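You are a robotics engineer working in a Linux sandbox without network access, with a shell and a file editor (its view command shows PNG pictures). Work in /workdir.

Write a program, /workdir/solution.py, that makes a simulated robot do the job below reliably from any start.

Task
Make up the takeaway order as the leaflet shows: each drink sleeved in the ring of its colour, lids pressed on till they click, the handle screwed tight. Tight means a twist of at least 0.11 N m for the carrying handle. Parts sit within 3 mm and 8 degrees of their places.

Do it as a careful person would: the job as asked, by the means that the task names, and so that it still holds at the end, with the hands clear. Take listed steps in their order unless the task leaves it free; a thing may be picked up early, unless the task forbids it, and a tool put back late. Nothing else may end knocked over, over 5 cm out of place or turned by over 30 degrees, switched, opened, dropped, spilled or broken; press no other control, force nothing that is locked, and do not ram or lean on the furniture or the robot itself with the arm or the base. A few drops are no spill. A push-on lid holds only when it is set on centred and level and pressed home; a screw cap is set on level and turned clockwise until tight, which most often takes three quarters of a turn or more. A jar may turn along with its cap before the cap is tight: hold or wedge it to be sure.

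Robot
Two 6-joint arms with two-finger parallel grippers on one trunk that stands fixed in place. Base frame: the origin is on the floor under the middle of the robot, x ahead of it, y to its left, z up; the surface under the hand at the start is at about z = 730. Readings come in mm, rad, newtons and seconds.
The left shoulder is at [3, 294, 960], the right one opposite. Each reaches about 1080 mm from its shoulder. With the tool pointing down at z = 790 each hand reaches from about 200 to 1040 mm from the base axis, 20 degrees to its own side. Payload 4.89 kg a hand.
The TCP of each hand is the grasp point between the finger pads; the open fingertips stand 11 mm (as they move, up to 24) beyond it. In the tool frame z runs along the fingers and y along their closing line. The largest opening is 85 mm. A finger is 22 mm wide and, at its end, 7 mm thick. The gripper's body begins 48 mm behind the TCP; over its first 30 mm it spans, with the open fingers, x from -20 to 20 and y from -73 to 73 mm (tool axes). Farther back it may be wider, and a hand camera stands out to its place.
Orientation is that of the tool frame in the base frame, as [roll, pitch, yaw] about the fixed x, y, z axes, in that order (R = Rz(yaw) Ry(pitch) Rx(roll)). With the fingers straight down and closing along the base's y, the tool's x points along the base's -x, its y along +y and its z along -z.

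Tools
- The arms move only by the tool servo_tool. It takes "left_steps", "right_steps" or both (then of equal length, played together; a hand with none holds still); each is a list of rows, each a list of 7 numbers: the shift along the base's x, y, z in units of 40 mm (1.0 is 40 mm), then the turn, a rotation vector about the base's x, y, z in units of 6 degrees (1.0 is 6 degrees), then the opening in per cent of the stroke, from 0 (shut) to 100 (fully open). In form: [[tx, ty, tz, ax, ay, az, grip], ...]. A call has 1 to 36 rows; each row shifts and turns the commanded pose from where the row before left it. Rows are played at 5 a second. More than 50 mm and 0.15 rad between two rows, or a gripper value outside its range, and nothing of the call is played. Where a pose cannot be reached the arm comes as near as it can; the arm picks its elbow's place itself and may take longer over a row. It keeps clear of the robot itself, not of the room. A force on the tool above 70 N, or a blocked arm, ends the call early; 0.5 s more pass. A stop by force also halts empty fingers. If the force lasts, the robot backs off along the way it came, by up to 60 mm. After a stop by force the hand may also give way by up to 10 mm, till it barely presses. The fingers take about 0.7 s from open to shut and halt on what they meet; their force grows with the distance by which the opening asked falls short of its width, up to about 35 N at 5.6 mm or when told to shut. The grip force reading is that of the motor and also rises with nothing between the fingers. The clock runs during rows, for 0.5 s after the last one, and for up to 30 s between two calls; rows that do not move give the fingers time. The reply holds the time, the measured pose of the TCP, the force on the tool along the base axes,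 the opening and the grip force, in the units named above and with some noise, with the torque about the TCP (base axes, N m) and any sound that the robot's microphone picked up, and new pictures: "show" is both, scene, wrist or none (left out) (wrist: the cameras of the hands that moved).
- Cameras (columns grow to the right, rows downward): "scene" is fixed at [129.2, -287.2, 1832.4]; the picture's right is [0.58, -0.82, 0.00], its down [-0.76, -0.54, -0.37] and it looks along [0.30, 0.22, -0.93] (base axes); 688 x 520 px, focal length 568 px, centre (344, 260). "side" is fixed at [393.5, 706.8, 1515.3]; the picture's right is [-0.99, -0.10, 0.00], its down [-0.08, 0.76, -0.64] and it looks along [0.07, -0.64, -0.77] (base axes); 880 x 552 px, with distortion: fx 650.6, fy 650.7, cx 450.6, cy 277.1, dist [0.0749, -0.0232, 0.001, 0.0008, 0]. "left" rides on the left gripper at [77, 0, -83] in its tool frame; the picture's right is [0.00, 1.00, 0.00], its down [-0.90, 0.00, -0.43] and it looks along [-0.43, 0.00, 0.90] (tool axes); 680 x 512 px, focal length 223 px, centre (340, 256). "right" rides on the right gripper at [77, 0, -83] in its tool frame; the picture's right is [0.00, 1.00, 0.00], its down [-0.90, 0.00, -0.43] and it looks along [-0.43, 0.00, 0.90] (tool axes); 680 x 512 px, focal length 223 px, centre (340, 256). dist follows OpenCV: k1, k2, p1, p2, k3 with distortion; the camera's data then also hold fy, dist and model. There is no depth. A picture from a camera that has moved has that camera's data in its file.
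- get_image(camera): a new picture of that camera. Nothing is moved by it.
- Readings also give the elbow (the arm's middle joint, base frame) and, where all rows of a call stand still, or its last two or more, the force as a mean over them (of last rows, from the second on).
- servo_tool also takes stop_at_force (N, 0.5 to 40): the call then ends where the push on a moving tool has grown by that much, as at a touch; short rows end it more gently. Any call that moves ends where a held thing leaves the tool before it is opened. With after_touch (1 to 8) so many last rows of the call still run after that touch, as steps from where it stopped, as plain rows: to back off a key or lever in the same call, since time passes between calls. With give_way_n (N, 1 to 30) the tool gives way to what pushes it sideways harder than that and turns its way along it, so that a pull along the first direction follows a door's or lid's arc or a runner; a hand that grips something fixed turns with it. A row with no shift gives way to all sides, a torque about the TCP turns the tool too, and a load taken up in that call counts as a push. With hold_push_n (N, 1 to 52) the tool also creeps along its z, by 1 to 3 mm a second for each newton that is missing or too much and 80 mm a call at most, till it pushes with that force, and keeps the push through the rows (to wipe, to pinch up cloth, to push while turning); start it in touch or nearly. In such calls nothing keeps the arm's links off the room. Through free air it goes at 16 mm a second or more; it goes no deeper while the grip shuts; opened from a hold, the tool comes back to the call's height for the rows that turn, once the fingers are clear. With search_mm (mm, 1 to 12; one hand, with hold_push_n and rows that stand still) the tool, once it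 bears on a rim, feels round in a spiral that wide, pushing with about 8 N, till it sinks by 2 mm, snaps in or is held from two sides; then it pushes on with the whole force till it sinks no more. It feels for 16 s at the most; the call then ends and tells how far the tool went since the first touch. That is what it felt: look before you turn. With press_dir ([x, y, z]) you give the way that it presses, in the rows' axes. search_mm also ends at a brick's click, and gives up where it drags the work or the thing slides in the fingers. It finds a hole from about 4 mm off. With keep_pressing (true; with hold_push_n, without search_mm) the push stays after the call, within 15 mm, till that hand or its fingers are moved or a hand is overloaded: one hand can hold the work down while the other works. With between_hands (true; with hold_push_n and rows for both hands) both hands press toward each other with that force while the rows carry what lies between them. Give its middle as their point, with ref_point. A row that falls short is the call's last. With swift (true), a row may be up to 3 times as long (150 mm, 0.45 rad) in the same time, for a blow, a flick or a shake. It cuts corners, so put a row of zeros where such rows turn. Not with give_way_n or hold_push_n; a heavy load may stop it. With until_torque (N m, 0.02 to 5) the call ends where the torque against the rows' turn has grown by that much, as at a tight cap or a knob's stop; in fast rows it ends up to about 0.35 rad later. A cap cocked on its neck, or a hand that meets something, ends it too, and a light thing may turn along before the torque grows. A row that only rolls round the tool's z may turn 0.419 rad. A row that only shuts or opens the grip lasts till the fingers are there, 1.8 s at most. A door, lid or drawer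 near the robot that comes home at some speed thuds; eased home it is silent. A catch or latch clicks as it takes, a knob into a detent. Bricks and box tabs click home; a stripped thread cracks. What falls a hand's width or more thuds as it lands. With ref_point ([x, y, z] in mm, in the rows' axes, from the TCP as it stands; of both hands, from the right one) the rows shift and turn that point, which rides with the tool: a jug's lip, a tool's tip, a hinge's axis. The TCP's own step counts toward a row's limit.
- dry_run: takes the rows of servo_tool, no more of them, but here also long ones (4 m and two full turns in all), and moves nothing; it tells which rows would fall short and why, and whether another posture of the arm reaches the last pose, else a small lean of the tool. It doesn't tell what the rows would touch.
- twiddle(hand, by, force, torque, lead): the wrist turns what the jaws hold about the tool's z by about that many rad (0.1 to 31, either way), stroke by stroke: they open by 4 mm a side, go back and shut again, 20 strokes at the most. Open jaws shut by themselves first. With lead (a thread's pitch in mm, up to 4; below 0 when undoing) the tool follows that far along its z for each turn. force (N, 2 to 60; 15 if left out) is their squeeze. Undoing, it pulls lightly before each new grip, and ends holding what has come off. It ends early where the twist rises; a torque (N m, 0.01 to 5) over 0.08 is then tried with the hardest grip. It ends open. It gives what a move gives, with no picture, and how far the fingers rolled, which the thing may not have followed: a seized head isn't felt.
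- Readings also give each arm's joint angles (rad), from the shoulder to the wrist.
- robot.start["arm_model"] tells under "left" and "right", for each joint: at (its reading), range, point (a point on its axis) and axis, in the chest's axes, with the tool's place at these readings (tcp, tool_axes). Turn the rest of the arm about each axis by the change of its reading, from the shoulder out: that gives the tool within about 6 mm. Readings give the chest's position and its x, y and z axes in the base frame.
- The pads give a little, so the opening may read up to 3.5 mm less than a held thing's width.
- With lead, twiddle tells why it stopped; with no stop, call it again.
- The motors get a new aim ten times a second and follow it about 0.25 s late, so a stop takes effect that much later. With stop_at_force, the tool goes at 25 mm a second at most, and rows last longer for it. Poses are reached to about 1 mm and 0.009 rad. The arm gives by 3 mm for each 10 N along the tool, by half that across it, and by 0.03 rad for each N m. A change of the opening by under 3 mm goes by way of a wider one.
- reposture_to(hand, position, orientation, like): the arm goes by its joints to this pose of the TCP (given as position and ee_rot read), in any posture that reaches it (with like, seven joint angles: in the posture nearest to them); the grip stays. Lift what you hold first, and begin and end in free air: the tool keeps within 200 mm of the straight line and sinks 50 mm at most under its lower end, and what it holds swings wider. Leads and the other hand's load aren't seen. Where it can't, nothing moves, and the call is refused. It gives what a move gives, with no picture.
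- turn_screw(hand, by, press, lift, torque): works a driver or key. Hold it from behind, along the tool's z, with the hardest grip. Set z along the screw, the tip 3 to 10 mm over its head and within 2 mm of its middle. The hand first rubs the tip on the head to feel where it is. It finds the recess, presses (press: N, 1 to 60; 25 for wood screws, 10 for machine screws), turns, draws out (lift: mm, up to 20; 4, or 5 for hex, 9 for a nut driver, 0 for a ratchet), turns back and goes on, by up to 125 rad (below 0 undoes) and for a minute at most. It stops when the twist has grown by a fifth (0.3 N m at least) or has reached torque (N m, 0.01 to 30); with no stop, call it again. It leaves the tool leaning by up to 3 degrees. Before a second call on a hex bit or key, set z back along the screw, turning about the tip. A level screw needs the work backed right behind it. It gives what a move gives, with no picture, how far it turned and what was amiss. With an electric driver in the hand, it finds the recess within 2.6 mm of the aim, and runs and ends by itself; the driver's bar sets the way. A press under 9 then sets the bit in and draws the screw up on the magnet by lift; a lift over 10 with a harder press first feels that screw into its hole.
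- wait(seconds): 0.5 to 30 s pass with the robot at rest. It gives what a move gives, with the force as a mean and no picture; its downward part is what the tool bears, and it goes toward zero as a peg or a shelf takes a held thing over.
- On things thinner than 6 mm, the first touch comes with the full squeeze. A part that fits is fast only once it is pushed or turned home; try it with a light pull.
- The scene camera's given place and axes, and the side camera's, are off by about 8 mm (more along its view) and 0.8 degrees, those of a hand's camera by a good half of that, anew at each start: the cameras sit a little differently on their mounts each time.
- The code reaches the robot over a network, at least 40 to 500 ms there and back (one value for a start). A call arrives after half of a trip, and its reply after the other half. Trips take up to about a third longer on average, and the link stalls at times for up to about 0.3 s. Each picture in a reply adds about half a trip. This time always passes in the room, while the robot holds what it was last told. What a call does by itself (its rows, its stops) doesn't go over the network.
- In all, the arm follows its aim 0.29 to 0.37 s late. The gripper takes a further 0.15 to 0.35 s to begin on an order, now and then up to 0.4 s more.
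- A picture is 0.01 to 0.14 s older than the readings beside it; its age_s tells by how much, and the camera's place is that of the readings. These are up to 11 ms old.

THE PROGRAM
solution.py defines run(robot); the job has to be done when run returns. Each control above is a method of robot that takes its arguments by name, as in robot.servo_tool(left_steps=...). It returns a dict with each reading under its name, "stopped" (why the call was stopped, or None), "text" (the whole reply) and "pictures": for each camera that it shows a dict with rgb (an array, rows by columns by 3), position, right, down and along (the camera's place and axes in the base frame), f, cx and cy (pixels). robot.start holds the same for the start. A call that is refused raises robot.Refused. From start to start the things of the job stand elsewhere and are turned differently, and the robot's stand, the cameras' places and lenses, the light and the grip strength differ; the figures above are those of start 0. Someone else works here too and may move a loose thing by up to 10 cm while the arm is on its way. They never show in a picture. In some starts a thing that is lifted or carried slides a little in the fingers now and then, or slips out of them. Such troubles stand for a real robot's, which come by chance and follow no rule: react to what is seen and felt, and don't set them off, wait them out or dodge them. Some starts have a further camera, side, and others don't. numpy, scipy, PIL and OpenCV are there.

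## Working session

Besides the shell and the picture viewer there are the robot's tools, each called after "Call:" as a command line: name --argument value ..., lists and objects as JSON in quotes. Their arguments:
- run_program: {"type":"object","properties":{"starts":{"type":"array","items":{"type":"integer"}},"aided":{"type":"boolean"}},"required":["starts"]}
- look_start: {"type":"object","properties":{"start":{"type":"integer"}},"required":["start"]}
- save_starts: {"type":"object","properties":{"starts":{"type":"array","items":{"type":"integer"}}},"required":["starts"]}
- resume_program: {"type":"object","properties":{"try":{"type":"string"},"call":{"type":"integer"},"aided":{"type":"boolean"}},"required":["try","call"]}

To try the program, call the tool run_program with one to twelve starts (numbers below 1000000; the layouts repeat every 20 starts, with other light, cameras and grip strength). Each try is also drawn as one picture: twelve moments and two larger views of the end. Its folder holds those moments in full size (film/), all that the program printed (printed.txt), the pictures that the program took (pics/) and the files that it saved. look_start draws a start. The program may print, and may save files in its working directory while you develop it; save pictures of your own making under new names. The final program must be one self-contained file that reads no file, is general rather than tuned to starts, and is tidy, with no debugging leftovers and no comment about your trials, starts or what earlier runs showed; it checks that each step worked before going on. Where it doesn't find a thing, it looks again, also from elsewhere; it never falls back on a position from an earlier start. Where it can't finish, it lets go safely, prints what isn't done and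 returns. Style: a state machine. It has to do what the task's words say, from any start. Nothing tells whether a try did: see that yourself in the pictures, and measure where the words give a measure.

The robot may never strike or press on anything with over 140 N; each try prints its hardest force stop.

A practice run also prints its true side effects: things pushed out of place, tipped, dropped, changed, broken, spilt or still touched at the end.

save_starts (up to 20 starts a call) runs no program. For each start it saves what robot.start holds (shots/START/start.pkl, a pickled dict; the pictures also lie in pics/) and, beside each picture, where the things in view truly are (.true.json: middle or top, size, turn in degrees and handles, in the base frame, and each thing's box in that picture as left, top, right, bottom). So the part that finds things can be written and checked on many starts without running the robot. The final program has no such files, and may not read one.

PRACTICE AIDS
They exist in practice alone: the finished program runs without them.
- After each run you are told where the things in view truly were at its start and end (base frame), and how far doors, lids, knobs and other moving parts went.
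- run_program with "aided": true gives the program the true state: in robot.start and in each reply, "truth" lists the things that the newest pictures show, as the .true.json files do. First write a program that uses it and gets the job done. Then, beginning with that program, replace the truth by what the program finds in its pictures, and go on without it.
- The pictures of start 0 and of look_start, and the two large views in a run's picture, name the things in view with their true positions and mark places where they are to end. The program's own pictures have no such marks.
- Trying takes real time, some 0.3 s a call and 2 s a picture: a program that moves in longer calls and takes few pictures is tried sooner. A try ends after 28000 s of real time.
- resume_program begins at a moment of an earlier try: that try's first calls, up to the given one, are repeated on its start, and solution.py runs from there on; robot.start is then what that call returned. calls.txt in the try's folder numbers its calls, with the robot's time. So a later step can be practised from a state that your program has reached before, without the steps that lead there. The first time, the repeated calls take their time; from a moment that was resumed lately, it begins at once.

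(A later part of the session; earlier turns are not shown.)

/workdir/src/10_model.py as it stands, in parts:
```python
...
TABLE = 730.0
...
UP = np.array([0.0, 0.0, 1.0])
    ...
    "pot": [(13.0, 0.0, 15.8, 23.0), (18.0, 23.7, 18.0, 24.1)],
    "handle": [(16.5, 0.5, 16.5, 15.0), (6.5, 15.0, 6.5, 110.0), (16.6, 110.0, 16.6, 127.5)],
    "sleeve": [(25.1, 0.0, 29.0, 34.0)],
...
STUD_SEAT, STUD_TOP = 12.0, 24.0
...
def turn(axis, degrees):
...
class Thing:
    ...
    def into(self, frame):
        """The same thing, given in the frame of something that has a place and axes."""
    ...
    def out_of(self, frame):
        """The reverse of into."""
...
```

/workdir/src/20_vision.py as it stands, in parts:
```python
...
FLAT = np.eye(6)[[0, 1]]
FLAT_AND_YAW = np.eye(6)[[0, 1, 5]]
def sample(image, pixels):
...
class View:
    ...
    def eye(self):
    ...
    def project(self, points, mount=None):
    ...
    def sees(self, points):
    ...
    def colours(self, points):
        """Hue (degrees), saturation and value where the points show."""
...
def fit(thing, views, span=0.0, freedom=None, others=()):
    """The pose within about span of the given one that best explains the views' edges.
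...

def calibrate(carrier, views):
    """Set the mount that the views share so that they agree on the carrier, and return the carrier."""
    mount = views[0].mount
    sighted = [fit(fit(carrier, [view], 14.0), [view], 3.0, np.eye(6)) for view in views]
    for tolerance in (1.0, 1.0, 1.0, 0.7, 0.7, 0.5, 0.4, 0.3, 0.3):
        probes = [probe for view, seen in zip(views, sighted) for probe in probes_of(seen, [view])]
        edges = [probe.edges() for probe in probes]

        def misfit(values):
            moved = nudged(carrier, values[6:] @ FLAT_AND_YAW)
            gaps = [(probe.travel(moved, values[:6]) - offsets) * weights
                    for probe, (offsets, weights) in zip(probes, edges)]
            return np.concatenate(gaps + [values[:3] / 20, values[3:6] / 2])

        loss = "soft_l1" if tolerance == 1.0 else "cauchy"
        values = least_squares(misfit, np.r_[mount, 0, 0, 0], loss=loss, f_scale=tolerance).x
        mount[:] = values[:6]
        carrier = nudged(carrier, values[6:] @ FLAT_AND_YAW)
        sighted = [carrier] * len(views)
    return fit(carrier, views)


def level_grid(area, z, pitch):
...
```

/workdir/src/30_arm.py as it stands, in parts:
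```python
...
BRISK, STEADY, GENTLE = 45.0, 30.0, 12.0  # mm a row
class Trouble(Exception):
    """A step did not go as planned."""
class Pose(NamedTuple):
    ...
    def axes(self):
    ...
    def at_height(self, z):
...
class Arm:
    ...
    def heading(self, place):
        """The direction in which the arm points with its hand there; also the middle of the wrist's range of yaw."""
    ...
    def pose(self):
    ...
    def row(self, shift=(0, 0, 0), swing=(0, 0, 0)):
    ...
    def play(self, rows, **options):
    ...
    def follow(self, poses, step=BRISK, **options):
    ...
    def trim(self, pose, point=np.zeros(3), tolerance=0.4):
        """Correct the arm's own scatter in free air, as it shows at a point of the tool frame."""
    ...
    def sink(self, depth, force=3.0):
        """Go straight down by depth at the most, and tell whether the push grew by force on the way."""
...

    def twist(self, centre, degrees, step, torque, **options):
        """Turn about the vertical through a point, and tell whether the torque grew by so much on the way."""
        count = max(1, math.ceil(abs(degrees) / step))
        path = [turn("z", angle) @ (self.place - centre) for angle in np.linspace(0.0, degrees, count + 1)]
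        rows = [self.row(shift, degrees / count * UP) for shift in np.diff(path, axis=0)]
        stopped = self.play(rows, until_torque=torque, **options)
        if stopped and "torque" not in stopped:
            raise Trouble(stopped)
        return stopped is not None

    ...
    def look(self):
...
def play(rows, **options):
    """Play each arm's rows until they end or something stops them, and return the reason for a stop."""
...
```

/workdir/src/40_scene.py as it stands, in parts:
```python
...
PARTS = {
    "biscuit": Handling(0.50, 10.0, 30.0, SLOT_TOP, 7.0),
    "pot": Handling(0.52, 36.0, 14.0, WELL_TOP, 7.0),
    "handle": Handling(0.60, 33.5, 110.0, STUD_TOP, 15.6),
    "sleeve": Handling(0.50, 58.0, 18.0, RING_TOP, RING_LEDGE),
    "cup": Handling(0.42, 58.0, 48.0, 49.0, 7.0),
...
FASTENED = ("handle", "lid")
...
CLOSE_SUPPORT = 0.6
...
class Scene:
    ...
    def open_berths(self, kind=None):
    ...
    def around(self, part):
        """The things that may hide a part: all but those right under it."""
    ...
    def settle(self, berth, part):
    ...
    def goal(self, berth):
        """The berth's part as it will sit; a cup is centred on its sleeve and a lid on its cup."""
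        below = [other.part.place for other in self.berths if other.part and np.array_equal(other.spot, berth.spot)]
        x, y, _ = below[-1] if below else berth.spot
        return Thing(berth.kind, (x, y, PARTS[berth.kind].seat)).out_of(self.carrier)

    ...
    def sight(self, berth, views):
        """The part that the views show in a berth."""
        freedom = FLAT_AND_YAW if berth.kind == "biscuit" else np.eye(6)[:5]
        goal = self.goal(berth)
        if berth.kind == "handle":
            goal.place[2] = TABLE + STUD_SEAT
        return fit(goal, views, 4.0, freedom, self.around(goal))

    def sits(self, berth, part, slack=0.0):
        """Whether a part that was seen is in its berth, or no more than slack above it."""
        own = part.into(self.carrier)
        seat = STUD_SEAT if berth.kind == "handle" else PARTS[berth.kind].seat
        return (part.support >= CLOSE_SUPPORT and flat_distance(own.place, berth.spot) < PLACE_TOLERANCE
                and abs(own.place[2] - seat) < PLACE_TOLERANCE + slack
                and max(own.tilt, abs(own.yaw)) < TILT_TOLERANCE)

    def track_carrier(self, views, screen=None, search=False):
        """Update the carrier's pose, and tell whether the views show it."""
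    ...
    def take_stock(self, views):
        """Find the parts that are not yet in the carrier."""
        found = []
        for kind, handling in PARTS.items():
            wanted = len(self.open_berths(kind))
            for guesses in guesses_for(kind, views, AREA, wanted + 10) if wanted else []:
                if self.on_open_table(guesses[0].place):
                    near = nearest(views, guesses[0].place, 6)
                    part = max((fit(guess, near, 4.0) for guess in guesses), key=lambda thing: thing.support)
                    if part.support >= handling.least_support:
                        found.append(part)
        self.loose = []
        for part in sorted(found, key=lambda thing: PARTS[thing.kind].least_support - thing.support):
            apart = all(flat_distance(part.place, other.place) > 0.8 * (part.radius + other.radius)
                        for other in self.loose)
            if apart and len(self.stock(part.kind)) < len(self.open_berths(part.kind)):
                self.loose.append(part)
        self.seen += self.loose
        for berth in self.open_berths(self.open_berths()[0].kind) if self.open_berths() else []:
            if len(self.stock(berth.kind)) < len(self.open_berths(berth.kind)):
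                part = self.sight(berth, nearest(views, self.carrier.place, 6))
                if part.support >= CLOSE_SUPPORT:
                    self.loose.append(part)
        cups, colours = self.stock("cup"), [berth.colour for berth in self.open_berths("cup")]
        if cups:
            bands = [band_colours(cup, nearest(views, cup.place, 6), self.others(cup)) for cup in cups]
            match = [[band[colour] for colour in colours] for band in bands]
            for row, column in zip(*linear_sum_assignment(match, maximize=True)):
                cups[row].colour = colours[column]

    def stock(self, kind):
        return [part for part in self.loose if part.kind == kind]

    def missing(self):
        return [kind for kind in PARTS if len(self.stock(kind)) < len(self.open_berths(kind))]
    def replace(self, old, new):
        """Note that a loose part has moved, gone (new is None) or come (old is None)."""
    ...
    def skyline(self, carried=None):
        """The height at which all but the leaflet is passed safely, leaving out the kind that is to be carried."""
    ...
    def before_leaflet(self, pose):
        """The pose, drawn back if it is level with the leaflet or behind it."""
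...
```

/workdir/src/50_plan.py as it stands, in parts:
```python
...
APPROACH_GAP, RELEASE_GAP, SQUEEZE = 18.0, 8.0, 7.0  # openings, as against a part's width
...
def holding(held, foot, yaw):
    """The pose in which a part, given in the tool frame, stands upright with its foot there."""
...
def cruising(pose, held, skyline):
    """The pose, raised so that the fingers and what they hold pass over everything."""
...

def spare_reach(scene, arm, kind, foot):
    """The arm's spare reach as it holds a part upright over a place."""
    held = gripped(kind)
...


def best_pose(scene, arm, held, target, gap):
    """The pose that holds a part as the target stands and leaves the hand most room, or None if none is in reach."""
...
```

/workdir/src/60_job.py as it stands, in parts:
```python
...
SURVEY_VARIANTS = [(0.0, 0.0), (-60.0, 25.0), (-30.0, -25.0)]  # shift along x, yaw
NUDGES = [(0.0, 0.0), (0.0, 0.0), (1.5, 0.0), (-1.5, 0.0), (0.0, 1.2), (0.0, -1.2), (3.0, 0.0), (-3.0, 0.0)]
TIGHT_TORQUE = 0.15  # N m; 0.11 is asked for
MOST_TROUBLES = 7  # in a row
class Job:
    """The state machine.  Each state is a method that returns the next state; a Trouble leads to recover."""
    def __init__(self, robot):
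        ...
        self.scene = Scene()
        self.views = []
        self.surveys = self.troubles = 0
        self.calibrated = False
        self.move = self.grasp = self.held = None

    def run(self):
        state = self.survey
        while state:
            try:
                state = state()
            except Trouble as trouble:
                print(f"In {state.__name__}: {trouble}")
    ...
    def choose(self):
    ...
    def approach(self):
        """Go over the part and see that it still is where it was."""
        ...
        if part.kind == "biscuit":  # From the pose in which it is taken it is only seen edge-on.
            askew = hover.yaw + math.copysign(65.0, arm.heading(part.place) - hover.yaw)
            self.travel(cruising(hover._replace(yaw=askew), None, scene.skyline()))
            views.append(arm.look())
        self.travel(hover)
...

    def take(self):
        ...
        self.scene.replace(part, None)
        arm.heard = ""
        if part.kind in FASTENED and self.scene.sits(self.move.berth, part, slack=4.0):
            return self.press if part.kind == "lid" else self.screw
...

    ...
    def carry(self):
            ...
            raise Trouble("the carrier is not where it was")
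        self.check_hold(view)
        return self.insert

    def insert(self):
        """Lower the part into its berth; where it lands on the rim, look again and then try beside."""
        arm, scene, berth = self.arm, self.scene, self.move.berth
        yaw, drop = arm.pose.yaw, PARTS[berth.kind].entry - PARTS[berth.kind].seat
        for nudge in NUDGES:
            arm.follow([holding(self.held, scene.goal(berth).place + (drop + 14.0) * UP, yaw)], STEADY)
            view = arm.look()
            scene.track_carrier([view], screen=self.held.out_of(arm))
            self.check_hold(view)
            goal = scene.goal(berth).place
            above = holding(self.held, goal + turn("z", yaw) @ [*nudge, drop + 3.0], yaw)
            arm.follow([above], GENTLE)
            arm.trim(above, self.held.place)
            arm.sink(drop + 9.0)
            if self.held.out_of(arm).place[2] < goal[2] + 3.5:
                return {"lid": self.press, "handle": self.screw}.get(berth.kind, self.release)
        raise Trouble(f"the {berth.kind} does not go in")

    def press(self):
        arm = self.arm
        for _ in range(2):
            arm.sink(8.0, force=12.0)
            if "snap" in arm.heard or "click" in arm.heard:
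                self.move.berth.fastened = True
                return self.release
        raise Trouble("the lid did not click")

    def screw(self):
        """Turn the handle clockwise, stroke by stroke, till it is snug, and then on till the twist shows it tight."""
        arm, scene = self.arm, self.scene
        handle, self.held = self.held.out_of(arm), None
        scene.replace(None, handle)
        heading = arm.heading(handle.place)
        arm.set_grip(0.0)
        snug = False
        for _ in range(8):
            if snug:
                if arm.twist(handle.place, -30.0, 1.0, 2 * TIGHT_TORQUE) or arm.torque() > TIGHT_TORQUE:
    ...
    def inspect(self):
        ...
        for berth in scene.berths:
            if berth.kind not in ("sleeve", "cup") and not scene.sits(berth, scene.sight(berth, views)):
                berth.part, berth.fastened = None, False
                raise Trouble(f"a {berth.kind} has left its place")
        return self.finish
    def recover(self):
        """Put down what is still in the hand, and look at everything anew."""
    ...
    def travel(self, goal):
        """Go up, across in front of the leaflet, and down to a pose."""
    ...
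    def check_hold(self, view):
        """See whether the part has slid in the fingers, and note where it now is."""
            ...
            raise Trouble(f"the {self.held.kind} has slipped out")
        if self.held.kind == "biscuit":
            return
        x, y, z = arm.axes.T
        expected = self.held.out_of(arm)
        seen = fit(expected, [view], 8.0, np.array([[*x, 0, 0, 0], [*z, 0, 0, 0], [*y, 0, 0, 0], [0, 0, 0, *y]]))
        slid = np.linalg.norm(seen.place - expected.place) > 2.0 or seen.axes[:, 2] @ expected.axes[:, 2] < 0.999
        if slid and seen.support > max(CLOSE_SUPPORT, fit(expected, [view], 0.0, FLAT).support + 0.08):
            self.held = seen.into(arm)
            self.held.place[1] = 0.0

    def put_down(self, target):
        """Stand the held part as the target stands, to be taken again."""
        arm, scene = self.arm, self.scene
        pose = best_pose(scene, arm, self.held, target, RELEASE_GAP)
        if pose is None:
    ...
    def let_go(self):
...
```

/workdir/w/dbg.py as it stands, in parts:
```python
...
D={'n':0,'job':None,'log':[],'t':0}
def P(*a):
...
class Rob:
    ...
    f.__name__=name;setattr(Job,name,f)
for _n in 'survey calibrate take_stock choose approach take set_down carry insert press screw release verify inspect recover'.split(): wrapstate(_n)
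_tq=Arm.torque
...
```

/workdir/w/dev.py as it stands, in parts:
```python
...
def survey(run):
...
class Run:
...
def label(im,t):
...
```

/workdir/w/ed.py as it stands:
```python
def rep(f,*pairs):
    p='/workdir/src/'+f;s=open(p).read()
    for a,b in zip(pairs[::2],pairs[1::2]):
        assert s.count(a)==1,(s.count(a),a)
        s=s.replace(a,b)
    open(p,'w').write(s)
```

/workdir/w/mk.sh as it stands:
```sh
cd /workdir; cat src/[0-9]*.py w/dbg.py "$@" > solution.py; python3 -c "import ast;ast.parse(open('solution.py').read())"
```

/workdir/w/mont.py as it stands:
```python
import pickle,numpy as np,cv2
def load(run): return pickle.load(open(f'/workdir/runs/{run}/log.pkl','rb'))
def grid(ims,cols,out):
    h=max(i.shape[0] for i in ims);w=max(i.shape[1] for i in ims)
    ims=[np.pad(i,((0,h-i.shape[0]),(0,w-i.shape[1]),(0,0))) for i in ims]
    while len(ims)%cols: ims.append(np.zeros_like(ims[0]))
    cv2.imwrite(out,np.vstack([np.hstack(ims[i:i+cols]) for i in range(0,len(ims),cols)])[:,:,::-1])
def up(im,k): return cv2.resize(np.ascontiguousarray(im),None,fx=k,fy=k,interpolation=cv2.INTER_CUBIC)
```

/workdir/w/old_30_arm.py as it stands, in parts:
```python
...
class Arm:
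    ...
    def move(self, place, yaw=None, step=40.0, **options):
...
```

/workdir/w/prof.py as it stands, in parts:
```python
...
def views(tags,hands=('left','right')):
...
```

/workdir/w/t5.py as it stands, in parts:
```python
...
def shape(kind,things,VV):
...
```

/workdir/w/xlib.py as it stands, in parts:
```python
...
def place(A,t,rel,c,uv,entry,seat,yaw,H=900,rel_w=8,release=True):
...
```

```bash
cd /workdir/w; cp -r ../src ../w/src_012; cat > p.py <<'E'
from ed import rep
rep('10_model.py','(16.6, 110.0, 16.6, 127.5)','(17.0, 110.0, 17.0, 127.5)')
rep('20_vision.py','''def calibrate(carrier, views):''','''def plainest(fits, handicaps):
    """Of fits with more and more freedom, the best one; the freer ones must win by their handicaps."""
    return fits[np.argmax([fitted.support - handicap for fitted, handicap in zip(fits, handicaps)])]


def calibrate(carrier, views):''')
rep('30_arm.py','''    def twist(self''','''    def feel_round(self):
        """From a touch on a rim, feel for the opening and sink into it."""
        self.play([self.row()] * 3, hold_push_n=3.0, search_mm=3.0, press_dir=[0.0, 0.0, -1.0])

    def twist(self''')
rep('40_scene.py','''        """The berth's part as it will sit; a cup is centred on its sleeve and a lid on its cup."""
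        below = [other.part.place for other in self.berths if other.part and np.array_equal(other.spot, berth.spot)]
        x, y, _ = below[-1] if below else berth.spot
''','''        """The berth's part as it will sit; a lid is centred on its cup."""
        below = [other.part.place for other in self.berths if other.part and np.array_equal(other.spot, berth.spot)]
        x, y, _ = below[-1] if below and berth.kind == "lid" else berth.spot
''','''        freedom = FLAT_AND_YAW if berth.kind == "biscuit" else np.eye(6)[:5]
        goal = self.goal(berth)
        if berth.kind == "handle":
            goal.place[2] = TABLE + STUD_SEAT
        return fit(goal, views, 4.0, freedom, self.around(goal))
''','''        goal = self.goal(berth)
        if berth.kind == "handle":
            goal.place[2] = TABLE + STUD_SEAT
        freedoms = [None] if berth.kind == "biscuit" else [FLAT, np.eye(6)[:5]]
        return plainest([fit(goal, views, 4.0, freedom, self.around(goal)) for freedom in freedoms], (0.0, 0.1))
''')
rep('60_job.py','''        self.check_hold(view)
        return self.insert

    def insert(self):
        """Lower the part into its berth; where it lands on the rim, look again and then try beside."""
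        arm, scene, berth = self.arm, self.scene, self.move.berth
        yaw, drop = arm.pose.yaw, PARTS[berth.kind].entry - PARTS[berth.kind].seat
        for nudge in NUDGES:
            arm.follow([holding(self.held, scene.goal(berth).place + (drop + 14.0) * UP, yaw)], STEADY)
            view = arm.look()
            scene.track_carrier([view], screen=self.held.out_of(arm))
            self.check_hold(view)
            goal = scene.goal(berth).place
            above = holding(self.held, goal + turn("z", yaw) @ [*nudge, drop + 3.0], yaw)
            arm.follow([above], GENTLE)
            arm.trim(above, self.held.place)
            arm.sink(drop + 9.0)
            if self.held.out_of(arm).place[2] < goal[2] + 3.5:
                return {"lid": self.press, "handle": self.screw}.get(berth.kind, self.release)
        raise Trouble(f"the {berth.kind} does not go in")

    def press(self):
        arm = self.arm
        for _ in range(2):
            arm.sink(8.0, force=12.0)
            if "snap" in arm.heard or "click" in arm.heard:
                self.move.berth.fastened = True
                return self.release
        raise Trouble("the lid did not click")
''','''        self.check_hold(view)
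        self.nudges = list(NUDGES)
        return self.align

    def align(self):
        """Hold the part just over its berth as a fresh look shows both; after repeated misses, a little beside."""
        arm, scene, berth = self.arm, self.scene, self.move.berth
        if not self.nudges:
            raise Trouble(f"the {berth.kind} does not go home")
        yaw, drop = arm.pose.yaw, PARTS[berth.kind].entry - PARTS[berth.kind].seat
        arm.follow([holding(self.held, scene.goal(berth).place + (drop + 14.0) * UP, yaw)], STEADY)
        view = arm.look()
        if not scene.track_carrier([view], screen=self.held.out_of(arm)):
            raise Trouble("the carrier is not where it was")
        self.check_hold(view)
        above = holding(self.held, scene.goal(berth).place + turn("z", yaw) @ [*self.nudges.pop(0), drop + 3.0], yaw)
        arm.follow([above], GENTLE)
        arm.trim(above, self.held.place)
        return self.press if berth.kind == "lid" else self.insert

    def insert(self):
        """Lower the part until it rests; where it lands on a rim, feel round for the opening."""
        arm, kind = self.arm, self.move.berth.kind
        for attempt in range(1 if kind == "handle" else 3):
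            if attempt:
                arm.feel_round()
            arm.sink(self.height_to_go() + 6.0)
            if self.height_to_go() < SEAT_SLACK:
                return self.screw if kind == "handle" else self.release
        return self.align

    def press(self):
        """Press the lid until it is heard to click."""
        for force in LID_FORCES:
            self.arm.sink(self.height_to_go() + 9.0, force)
            if "snap" in self.arm.heard or "click" in self.arm.heard:
                self.move.berth.fastened = True
                return self.release
        return self.align
''','''        if self.held.kind == "biscuit":
            return
        x, y, z = arm.axes.T
        expected = self.held.out_of(arm)
        seen = fit(expected, [view], 8.0, np.array([[*x, 0, 0, 0], [*z, 0, 0, 0], [*y, 0, 0, 0], [0, 0, 0, *y]]))
        slid = np.linalg.norm(seen.place - expected.place) > 2.0 or seen.axes[:, 2] @ expected.axes[:, 2] < 0.999
        if slid and seen.support > max(CLOSE_SUPPORT, fit(expected, [view], 0.0, FLAT).support + 0.08):
            self.held = seen.into(arm)
            self.held.place[1] = 0.0
''','''        expected = self.held.out_of(arm)
        x, y, z, _, swing, _ = np.kron(np.eye(2), arm.axes.T)
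        slides = [[z, y]] if expected.kind == "biscuit" else [[z, y], [x, z, y], [x, z, y, swing]]
        fits = [fit(expected, [view], 0.0, FLAT)] + [fit(expected, [view], 8.0, np.array(slide)) for slide in slides]
        seen = plainest(fits, (0.0, 0.05, 0.12, 0.25))
        if seen.support >= CLOSE_SUPPORT:
            self.held = seen.into(arm)

    def height_to_go(self):
        return max(0.0, self.held.out_of(self.arm).place[2] - self.scene.goal(self.move.berth).place[2])
''','''NUDGES = [(0.0, 0.0), (0.0, 0.0), (1.5, 0.0), (-1.5, 0.0), (0.0, 1.2), (0.0, -1.2), (3.0, 0.0), (-3.0, 0.0)]
''','''NUDGES = [(0.0, 0.0), (0.0, 0.0), (1.8, 0.0), (-1.8, 0.0), (0.0, 1.8), (0.0, -1.8)]
SEAT_SLACK = 5.5  # less than any rim stands above its seat
LID_FORCES = (10.0, 16.0)
''','''        self.move = self.grasp = self.held = None
''','''        self.move = self.grasp = self.held = None
        self.nudges = []
''','''        arm.heard = ""
''','''        arm.heard, self.nudges = "", list(NUDGES)
''','''        self.check_hold(view)
        self.nudges = list(NUDGES)
''','''        self.check_hold(view)
''')
E
python3 p.py; sed -i 's/carry insert press/carry align insert press/' dbg.py; cat ../runs/012_*/out.txt | grep track_carrier | sed 's/.*sup //' | awk '{print $1}' | sort -n | head -8 | tr '\n' ' '
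```

```text
0.75 0.75 0.76 0.80 0.81 0.81 0.81 0.81 
```

```bash
cd /workdir/w; cat > e2.py <<'E'
def run(robot):
    try:
        j=D['job']=Job(Rob(robot));sc=j.scene
        j.survey();j.calibrate();j.take_stock()
        rng=np.random.default_rng(int(sc.carrier.place[0]*10))
        while sc.open_berths():
            try:
                j.choose();arm=j.arm;b=j.move.berth;part=j.move.part
                s=j.approach()
                while s==j.approach: s=j.approach()
                j.take()
                pose=best_pose(sc,arm,j.held,j.move.stopover or sc.goal(b),RELEASE_GAP)
                goal=cruising(pose,j.held,sc.skyline());start=arm.pose.at_height(goal.place[2])
                rows=arm.rows([start,sc.before_leaflet(start),sc.before_leaflet(goal),goal],STEADY)+[arm.row()]*3
                k=int(rng.integers(0,min(9,len(rows)-3) if rng.random()<.7 else len(rows)-3))
                arm.grip=arm.opening+4
                for r in rows[k:]: r[6]=arm.row()[6]
                P('DROP',b.kind,k,len(rows),part.place)
                arm.play(rows[:k+5]);j.held=None
                arm.follow([arm.pose.at_height(goal.place[2])])
            except Trouble as t:
                P('TROUBLE',t);j.let_go();sc.replace(j.move.part,None)
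            b.part=sc.goal(b).into(sc.carrier)
        j.recover();j.survey();j.survey()
    except Exception: P(traceback.format_exc());raise
    finally: pickle.dump(D['log'],open('log.pkl','wb'))
E
sh mk.sh w/e2.py
```

```text
(no output)
```

Call:
run_program --starts '[0,22,24,25,27]'

```text
start 0: the program ran to its end; ended at 502 s after 257 calls; force stops 0; side effects: order cup was dropped, not set down; order cup was dropped, not set down; order cup was dropped, not set down; picture: runs/018_start0/film.png
truly, at the start (base frame, mm): cup carrier middle [606.0, -57.0, 742.0], turned -93.0 degrees; cup sleeve middle [764.0, 326.0, 747.0], turned 90.0 degrees; espresso cup middle [598.0, -525.0, 763.0], turned 108.0 degrees; cream pot middle [621.0, 363.0, 742.0], turned 157.0 degrees; cup sleeve middle [388.0, -316.0, 747.0], turned -133.0 degrees; decaf cup middle [686.0, 146.0, 763.0], turned -83.0 degrees; cream pot middle [462.0, -426.0, 742.0], turned -41.0 degrees; cup sleeve middle [486.0, 197.0, 747.0], turned -146.0 degrees; macchiato cup middle [398.0, 266.0, 763.0], turned 96.0 degrees; cream pot middle [402.0, 31.0, 742.0], turned -18.0 degrees; cup sleeve middle [567.0, -381.0, 747.0], turned 162.0 degrees; mocha cup middle [647.0, -270.0, 763.0], turned -147.0 degrees; cream pot middle [421.0, -216.0, 742.0], turned 157.0 degrees; wrapped biscuit middle [425.0, -62.0, 761.0], turned -96.0 degrees; wrapped biscuit middle [417.0, -141.0, 761.0], turned -96.0 degrees; sip lid middle [464.0, 357.0, 738.0], turned -153.0 degrees
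truly, at the end (base frame, mm): cup carrier middle [606.0, -57.0, 742.0], turned -93.0 degrees; cup sleeve middle [747.0, 273.0, 747.0], turned 103.0 degrees; espresso cup middle [597.0, -466.0, 755.0], turned 153.0 degrees; cream pot middle [607.0, 421.0, 742.0], turned -139.0 degrees; cup sleeve middle [388.0, -313.0, 747.0], turned -134.0 degrees; decaf cup middle [651.0, 184.0, 763.0], turned -116.0 degrees; cream pot middle [484.0, -398.0, 742.0], turned -46.0 degrees; cup sleeve middle [487.0, 199.0, 747.0], turned -141.0 degrees; macchiato cup middle [368.0, 268.0, 763.0], turned 108.0 degrees; cream pot middle [484.0, 27.0, 742.0], turned -166.0 degrees; cup sleeve middle [572.0, -384.0, 747.0], turned 160.0 degrees; mocha cup middle [660.0, -274.0, 763.0], turned -141.0 degrees; cream pot middle [482.0, -162.0, 742.0], turned 90.0 degrees; wrapped biscuit middle [372.0, -72.0, 735.0], turned -43.0 degrees; wrapped biscuit middle [417.0, -141.0, 761.0], turned -96.0 degrees; sip lid middle [492.0, 265.0, 738.0], turned -163.0 degrees

start 22: the program crashed; ended at 43 s after 27 calls; force stops 0; side effects: none; picture: runs/018_start22/film.png
truly, at the start (base frame, mm): cup carrier middle [744.0, 69.0, 742.0], turned -88.0 degrees; cup sleeve middle [614.0, 570.0, 747.0], turned -108.0 degrees; espresso cup middle [836.0, -236.0, 763.0], turned 86.0 degrees; cream pot middle [809.0, 550.0, 742.0], turned 162.0 degrees; cup sleeve middle [631.0, -264.0, 747.0], turned 71.0 degrees; decaf cup middle [734.0, 309.0, 763.0], turned -88.0 degrees; cream pot middle [536.0, -35.0, 742.0], turned -18.0 degrees; cup sleeve middle [557.0, 229.0, 747.0], turned -31.0 degrees; macchiato cup middle [870.0, 380.0, 763.0], turned 60.0 degrees;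 cream pot middle [1014.0, 460.0, 742.0], turned -118.0 degrees; cup sleeve middle [715.0, -243.0, 747.0], turned -96.0 degrees; mocha cup middle [799.0, -148.0, 763.0], turned -91.0 degrees; cream pot middle [537.0, -107.0, 742.0], turned 167.0 degrees; wrapped biscuit middle [546.0, 128.0, 761.0], turned -96.0 degrees; wrapped biscuit middle [538.0, 49.0, 761.0], turned -96.0 degrees; sip lid middle [528.0, 355.0, 738.0], turned -58.0 degrees
truly, at the end (base frame, mm): cup carrier middle [748.0, 128.0, 742.0], turned -87.0 degrees; cup sleeve middle [614.0, 570.0, 747.0], turned -108.0 degrees; espresso cup middle [836.0, -236.0, 763.0], turned 86.0 degrees; cream pot middle [809.0, 550.0, 742.0], turned 162.0 degrees; cup sleeve middle [631.0, -264.0, 747.0], turned 71.0 degrees; decaf cup middle [734.0, 309.0, 763.0], turned -88.0 degrees; cream pot middle [536.0, -35.0, 742.0], turned -18.0 degrees; cup sleeve middle [557.0, 229.0, 747.0], turned -31.0 degrees; macchiato cup middle [870.0, 380.0, 763.0], turned 60.0 degrees; cream pot middle [1014.0, 460.0, 742.0], turned -118.0 degrees; cup sleeve middle [715.0, -243.0, 747.0], turned -96.0 degrees; mocha cup middle [799.0, -148.0, 763.0], turned -91.0 degrees; cream pot middle [537.0, -107.0, 742.0], turned 167.0 degrees; wrapped biscuit middle [546.0, 128.0, 761.0], turned -96.0 degrees; wrapped biscuit middle [538.0, 49.0, 761.0], turned -96.0 degrees; sip lid middle [528.0, 355.0, 738.0], turned -58.0 degrees
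Traceback (most recent call last):
  File "solution.py", line 1490, in run
    j.survey();j.calibrate();j.take_stock()
               ~~~~~~~~~~~^^
  File "solution.py", line 1461, in f
    try: r=g(s)
           ~^^^
  File "solution.py", line 1119, in calibrate
    raise Trouble(f"the {arm.name} camera's pictures of the carrier disagree")
<run_path>.Trouble: the left camera's pictures of the carrier disagree

start 24: the program ran to its end; ended at 536 s after 247 calls; force stops 0; side effects: none; picture: runs/018_start24/film.png
truly, at the start (base frame, mm): cup carrier middle [635.0, 10.0, 742.0], turned -87.0 degrees; cup sleeve middle [660.0, 328.0, 747.0], turned 114.0 degrees; espresso cup middle [706.0, -519.0, 763.0], turned 157.0 degrees; cream pot middle [756.0, 429.0, 742.0], turned -145.0 degrees; cup sleeve middle [447.0, -388.0, 747.0], turned 25.0 degrees; decaf cup middle [743.0, 239.0, 763.0], turned 77.0 degrees; cream pot middle [542.0, -388.0, 742.0], turned 167.0 degrees; cup sleeve middle [500.0, 269.0, 747.0], turned -94.0 degrees; macchiato cup middle [450.0, 474.0, 763.0], turned -83.0 degrees; cream pot middle [575.0, 220.0, 742.0], turned 92.0 degrees; cup sleeve middle [720.0, -338.0, 747.0], turned -147.0 degrees; mocha cup middle [624.0, -291.0, 763.0], turned -69.0 degrees; cream pot middle [739.0, -257.0, 742.0], turned 70.0 degrees; wrapped biscuit middle [421.0, 95.0, 761.0], turned -59.0 degrees; wrapped biscuit middle [462.0, 26.0, 761.0], turned -59.0 degrees; sip lid middle [422.0, 350.0, 738.0], turned 4.0 degrees
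truly, at the end (base frame, mm): cup carrier middle [635.0, 10.0, 742.0], turned -87.0 degrees; cup sleeve middle [663.0, 280.0, 747.0], turned 134.0 degrees; espresso cup middle [707.0, -359.0, 763.0], turned 171.0 degrees; cream pot middle [710.0, 377.0, 742.0], turned 50.0 degrees; cup sleeve middle [411.0, -419.0, 757.0], turned -22.0 degrees; decaf cup middle [751.0, 250.0, 763.0], turned 71.0 degrees; cream pot middle [535.0, -435.0, 745.0], turned 168.0 degrees; cup sleeve middle [481.0, 274.0, 747.0], turned -93.0 degrees; macchiato cup middle [440.0, 446.0, 763.0], turned -78.0 degrees; cream pot middle [480.0, 93.0, 742.0], turned -156.0 degrees; cup sleeve middle [733.0, -296.0, 747.0], turned -149.0 degrees; mocha cup middle [606.0, -118.0, 770.0], turned 16.0 degrees; cream pot middle [767.0, -146.0, 742.0], turned -19.0 degrees; wrapped biscuit middle [423.0, 90.0, 761.0], turned -59.0 degrees; wrapped biscuit middle [461.0, 26.0, 761.0], turned -60.0 degrees; sip lid middle [616.0, 139.0, 753.0], turned 3.0 degrees

start 25: the program ran to its end; ended at 481 s after 260 calls; force stops 0; side effects: none; picture: runs/018_start25/film.png
truly, at the start (base frame, mm): cup carrier middle [595.0, 80.0, 742.0], turned -90.0 degrees; cup sleeve middle [576.0, 393.0, 747.0], turned 82.0 degrees; espresso cup middle [842.0, -179.0, 763.0], turned -135.0 degrees; cream pot middle [474.0, 571.0, 742.0], turned -104.0 degrees; cup sleeve middle [554.0, -150.0, 747.0], turned -161.0 degrees; decaf cup middle [457.0, 379.0, 763.0], turned -161.0 degrees; cream pot middle [465.0, -406.0, 742.0], turned 102.0 degrees; cup sleeve middle [441.0, 244.0, 747.0], turned -18.0 degrees; macchiato cup middle [694.0, 467.0, 763.0], turned 159.0 degrees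; cream pot middle [675.0, 552.0, 742.0], turned 173.0 degrees; cup sleeve middle [698.0, -256.0, 747.0], turned -4.0 degrees; mocha cup middle [532.0, -232.0, 763.0], turned 178.0 degrees; cream pot middle [575.0, -433.0, 742.0], turned 64.0 degrees; wrapped biscuit middle [412.0, 115.0, 761.0], turned -86.0 degrees; wrapped biscuit middle [418.0, 36.0, 761.0], turned -86.0 degrees; sip lid middle [667.0, 300.0, 738.0], turned -122.0 degrees
truly, at the end (base frame, mm): cup carrier middle [595.0, 80.0, 742.0], turned -90.0 degrees; cup sleeve middle [574.0, 392.0, 747.0], turned 83.0 degrees; espresso cup middle [850.0, -192.0, 763.0], turned -126.0 degrees; cream pot middle [384.0, 485.0, 742.0], turned 10.0 degrees; cup sleeve middle [474.0, -116.0, 747.0], turned 101.0 degrees; decaf cup middle [472.0, 383.0, 763.0], turned -159.0 degrees; cream pot middle [461.0, -449.0, 742.0], turned 106.0 degrees; cup sleeve middle [433.0, 246.0, 747.0], turned -21.0 degrees; macchiato cup middle [733.0, 406.0, 763.0], turned -90.0 degrees; cream pot middle [637.0, 337.0, 742.0], turned 95.0 degrees; cup sleeve middle [697.0, -256.0, 747.0], turned -1.0 degrees; mocha cup middle [556.0, -222.0, 763.0], turned 172.0 degrees; cream pot middle [596.0, -234.0, 742.0], turned -79.0 degrees; wrapped biscuit middle [412.0, 115.0, 761.0], turned -85.0 degrees; wrapped biscuit middle [736.0, 24.0, 735.0], turned -4.0 degrees; sip lid middle [672.0, 279.0, 738.0], turned -125.0 degrees

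start 27: the program ran to its end; ended at 508 s after 254 calls; force stops 0; side effects: none; picture: runs/018_start27/film.png
truly, at the start (base frame, mm): cup carrier middle [712.0, -47.0, 742.0], turned -100.0 degrees; cup sleeve middle [834.0, 253.0, 747.0], turned -72.0 degrees; espresso cup middle [709.0, -605.0, 763.0], turned -131.0 degrees; cream pot middle [521.0, 146.0, 742.0], turned 174.0 degrees; cup sleeve middle [875.0, -316.0, 747.0], turned 168.0 degrees; decaf cup middle [729.0, 255.0, 763.0], turned -83.0 degrees; cream pot middle [618.0, -584.0, 742.0], turned -161.0 degrees; cup sleeve middle [767.0, 373.0, 747.0], turned -105.0 degrees; macchiato cup middle [631.0, 301.0, 763.0], turned 21.0 degrees; cream pot middle [586.0, 381.0, 742.0], turned 6.0 degrees; cup sleeve middle [891.0, -457.0, 747.0], turned 113.0 degrees; mocha cup middle [735.0, -513.0, 763.0], turned -168.0 degrees; cream pot middle [769.0, -368.0, 742.0], turned 25.0 degrees; wrapped biscuit middle [490.0, -66.0, 761.0], turned -88.0 degrees; wrapped biscuit middle [493.0, -146.0, 761.0], turned -88.0 degrees; sip lid middle [506.0, 69.0, 738.0], turned -169.0 degrees
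truly, at the end (base frame, mm): cup carrier middle [712.0, -47.0, 742.0], turned -100.0 degrees; cup sleeve middle [835.0, 254.0, 747.0], turned -76.0 degrees; espresso cup middle [701.0, -500.0, 820.0], turned -124.0 degrees; cream pot middle [672.0, 209.0, 742.0], turned -101.0 degrees; cup sleeve middle [876.0, -317.0, 747.0], turned 171.0 degrees; decaf cup middle [752.0, 144.0, 763.0], turned -85.0 degrees; cream pot middle [533.0, -80.0, 742.0], turned 143.0 degrees; cup sleeve middle [758.0, 388.0, 747.0], turned -106.0 degrees; macchiato cup middle [641.0, 301.0, 763.0], turned 10.0 degrees; cream pot middle [518.0, 361.0, 742.0], turned 20.0 degrees; cup sleeve middle [892.0, -456.0, 747.0], turned 117.0 degrees; mocha cup middle [716.0, -511.0, 763.0], turned -179.0 degrees; cream pot middle [797.0, -213.0, 745.0], turned -149.0 degrees; wrapped biscuit middle [570.0, -51.0, 756.0], turned -93.0 degrees; wrapped biscuit middle [658.0, -21.0, 750.0], turned 67.0 degrees; sip lid middle [606.0, 35.0, 742.0], turned -168.0 degrees
```

```bash
cd /workdir/w; cat > t13.py <<'E'
from dev import *
ims=[]
for r in sys.argv[1:]:
    R=Run(r);ids=[e[1] for e in R.log if e[0]=='pic'][-24:];V=[R.view(i) for i in ids]
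    g=level_grid((280,1000,-680,680),TABLE+8,1.0);best=np.full(g.shape[:2],1e9);im=np.zeros(g.shape,np.uint8)
    for v in V:
        d=np.linalg.norm(g-v.eye,axis=-1)+1e6*~v.sees(g);m=d<best;im[m]=sample(v.rgb,v.project(g))[m];best=np.minimum(best,d)
    ims.append(label(np.ascontiguousarray(im[::-1,::-1]),r))
mont.grid(ims,1,'a.png')
E
python3 t13.py 018_start0 018_start24; cp a.png b.png;  python3 t13.py 018_start25 018_start27; for s in 0 24 25 27; do grep -E "DROP|TROUBLE" ../runs/018_start$s/out.txt | awk '{printf "%s %s/%s, ",substr($4,1,3),$5,$6}'; echo; done
```

```text
bis 2/13, bis 0/19, pot 3/24, pot 5/23, pot 2/19, pot 1/20, han 1/18, sle 5/21, sle 6/21, sle 5/21, sle 7/22, cup 5/24, cup 4/22, cup 2/18, cup 4/28, lid 8/24, lid 21/25, lid 16/20, lid 8/23, 
bis 0/13, bis 0/19, pot 8/21, pot 3/20, pot 6/15, pot 5/19, han 12/26, sle 0/21, sle 4/24, sle 1/21, sle 7/23, cup 1/21, cup 5/25, cup 15/22, cup 8/30, sto in/row, lid 6/19, lid 3/19, lid 15/23, 
bis 0/13, bis 5/18, pot 15/32, pot 3/22, pot 5/22, pot 8/23, han 5/15, sle 9/16, sle 4/21, sle 0/26, sle 5/27, cup 5/24, cup 2/24, cup 4/21, cup 5/25, lid 3/23, lid 8/17, lid 7/16, the lid/is, 
bis 7/15, bis 12/20, pot 6/16, pot 18/24, pot 13/31, pot 2/27, han 0/18, sle 2/18, sle 1/25, sle 2/22, sle 6/27, cup 0/24, cup 7/23, cup 5/31, cup 8/31, lid 5/19, lid 2/24, lid 8/16, sto in/row, 
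```

View /workdir/w/b.png

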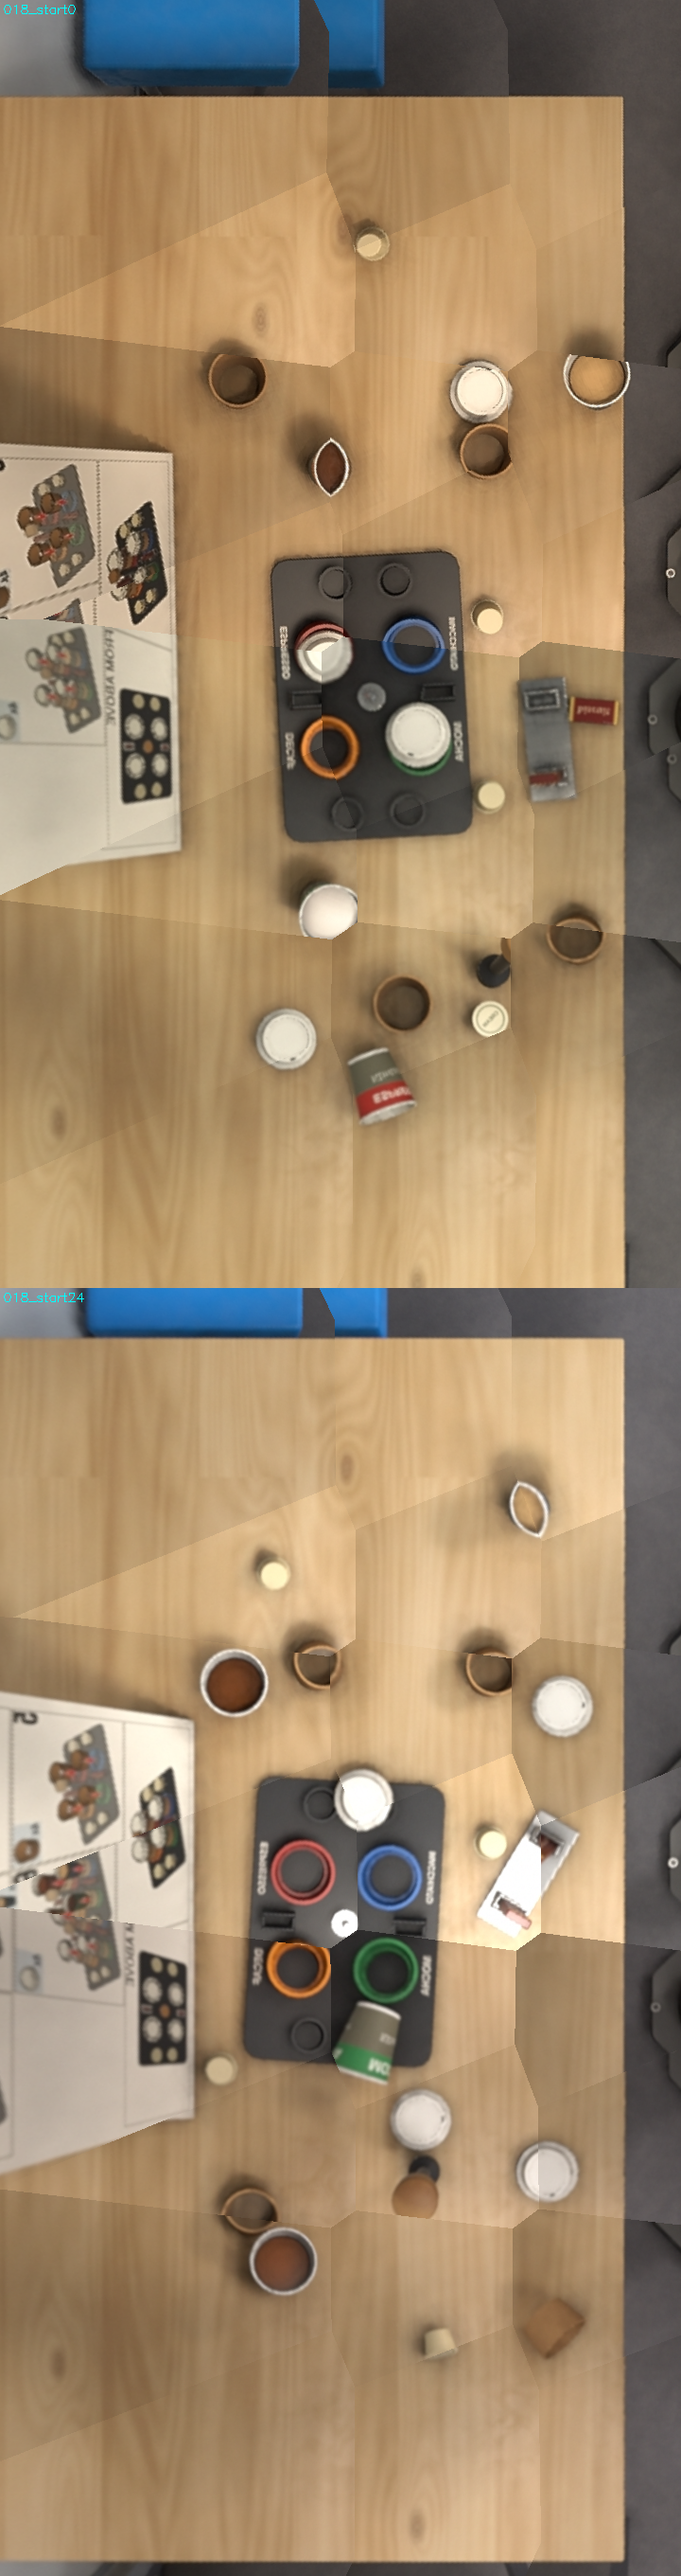

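View /workdir/w/a.png

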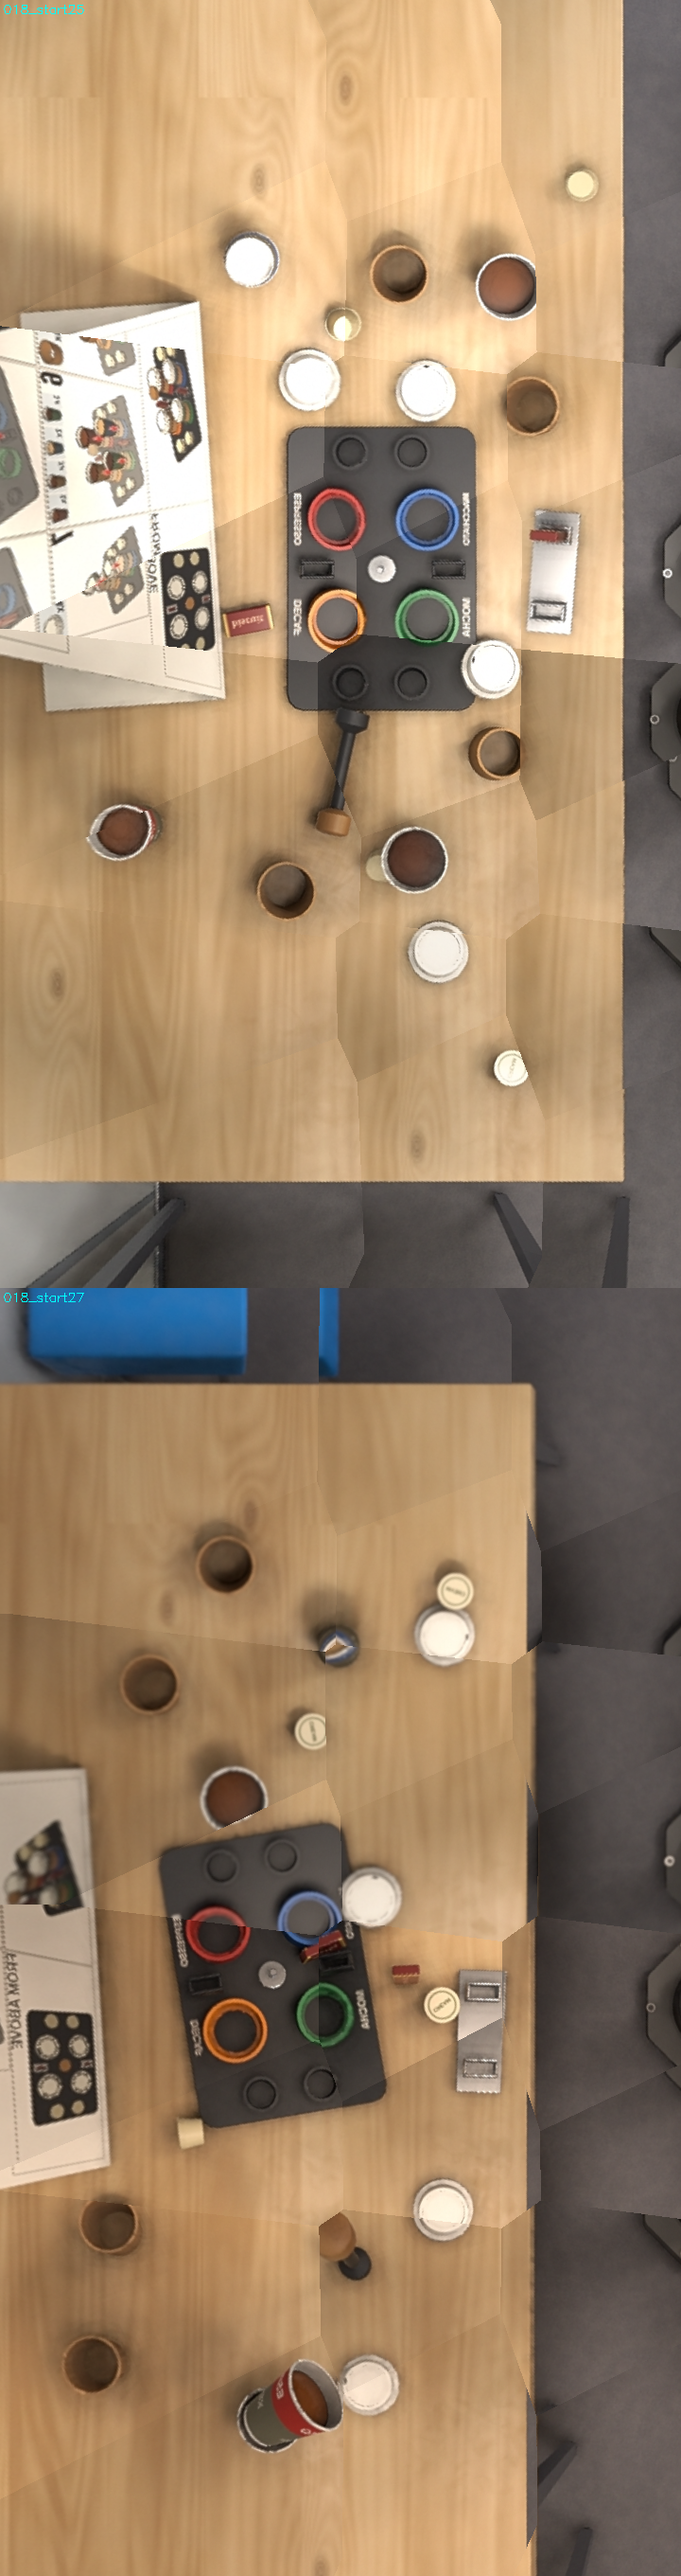

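```bash
cd /workdir/w; cat > p.py <<'E'
from ed import rep
rep('40_scene.py','''                cups[row].colour = colours[column]
''','''                cups[row].colour = colours[column]
        for berth, part in itertools.product(self.open_berths(), self.loose):
            fast = berth.fastened or berth.kind not in FASTENED
            if (part.kind, part.colour) == (berth.kind, berth.colour) and fast and self.sits(berth, part):
                self.settle(berth, part)
''','''    def sits(self, berth, part, slack=0.0):''','''    def sits(self, berth, part, slack=0.0, least_support=CLOSE_SUPPORT):''','''        return (part.support >= CLOSE_SUPPORT and flat''','''        return (part.support >= least_support and flat''')
rep('60_job.py','''        arm.heard, self.nudges = "", list(NUDGES)
''','''        arm.heard, self.nudges, self.move.berth.fastened = "", list(NUDGES), False
''','''            if berth.kind not in ("sleeve", "cup") and not scene.sits(berth, scene.sight(berth, views)):
                berth.part, berth.fastened = None, False
''','''            hidden = berth.kind in ("sleeve", "cup")
            if not hidden and not scene.sits(berth, scene.sight(berth, views), least_support=0.45):
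                berth.part = None
''','''        views = []
        for _ in range(2):
            views.append(arm.look())
            part = scene.sight(berth, views)
            if scene.sits(berth, part):
                scene.settle(berth, part)
                self.troubles = 0
                return self.choose
            arm.follow([cruising(arm.pose, None, scene.skyline() + 40.0)], STEADY)
        raise Trouble(f"the {berth.kind} does not sit in its place")
''','''        view = arm.look()
        part = scene.sight(berth, [view])
        if not scene.sits(berth, part):
            self.travel(askew(arm, arm.pose.at_height(TABLE + 200.0)))
            part = scene.sight(berth, [view, arm.look()])
        if not scene.sits(berth, part):
            raise Trouble(f"the {berth.kind} does not sit in its place")
        scene.settle(berth, part)
        self.troubles = 0
        return self.choose
''','''            askew = hover.yaw + math.copysign(65.0, arm.heading(part.place) - hover.yaw)
            self.travel(cruising(hover._replace(yaw=askew), None, scene.skyline()))
''','''            self.travel(cruising(askew(arm, hover), None, scene.skyline()))
''')
rep('50_plan.py','''def spare_reach(scene''','''def askew(arm, pose):
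    """The pose, turned so that the camera looks from another side."""
    return pose._replace(yaw=pose.yaw + math.copysign(65.0, arm.heading(pose.place) - pose.yaw))


def spare_reach(scene''')
E
python3 p.py; sh mk.sh
```

```text
(no output)
```

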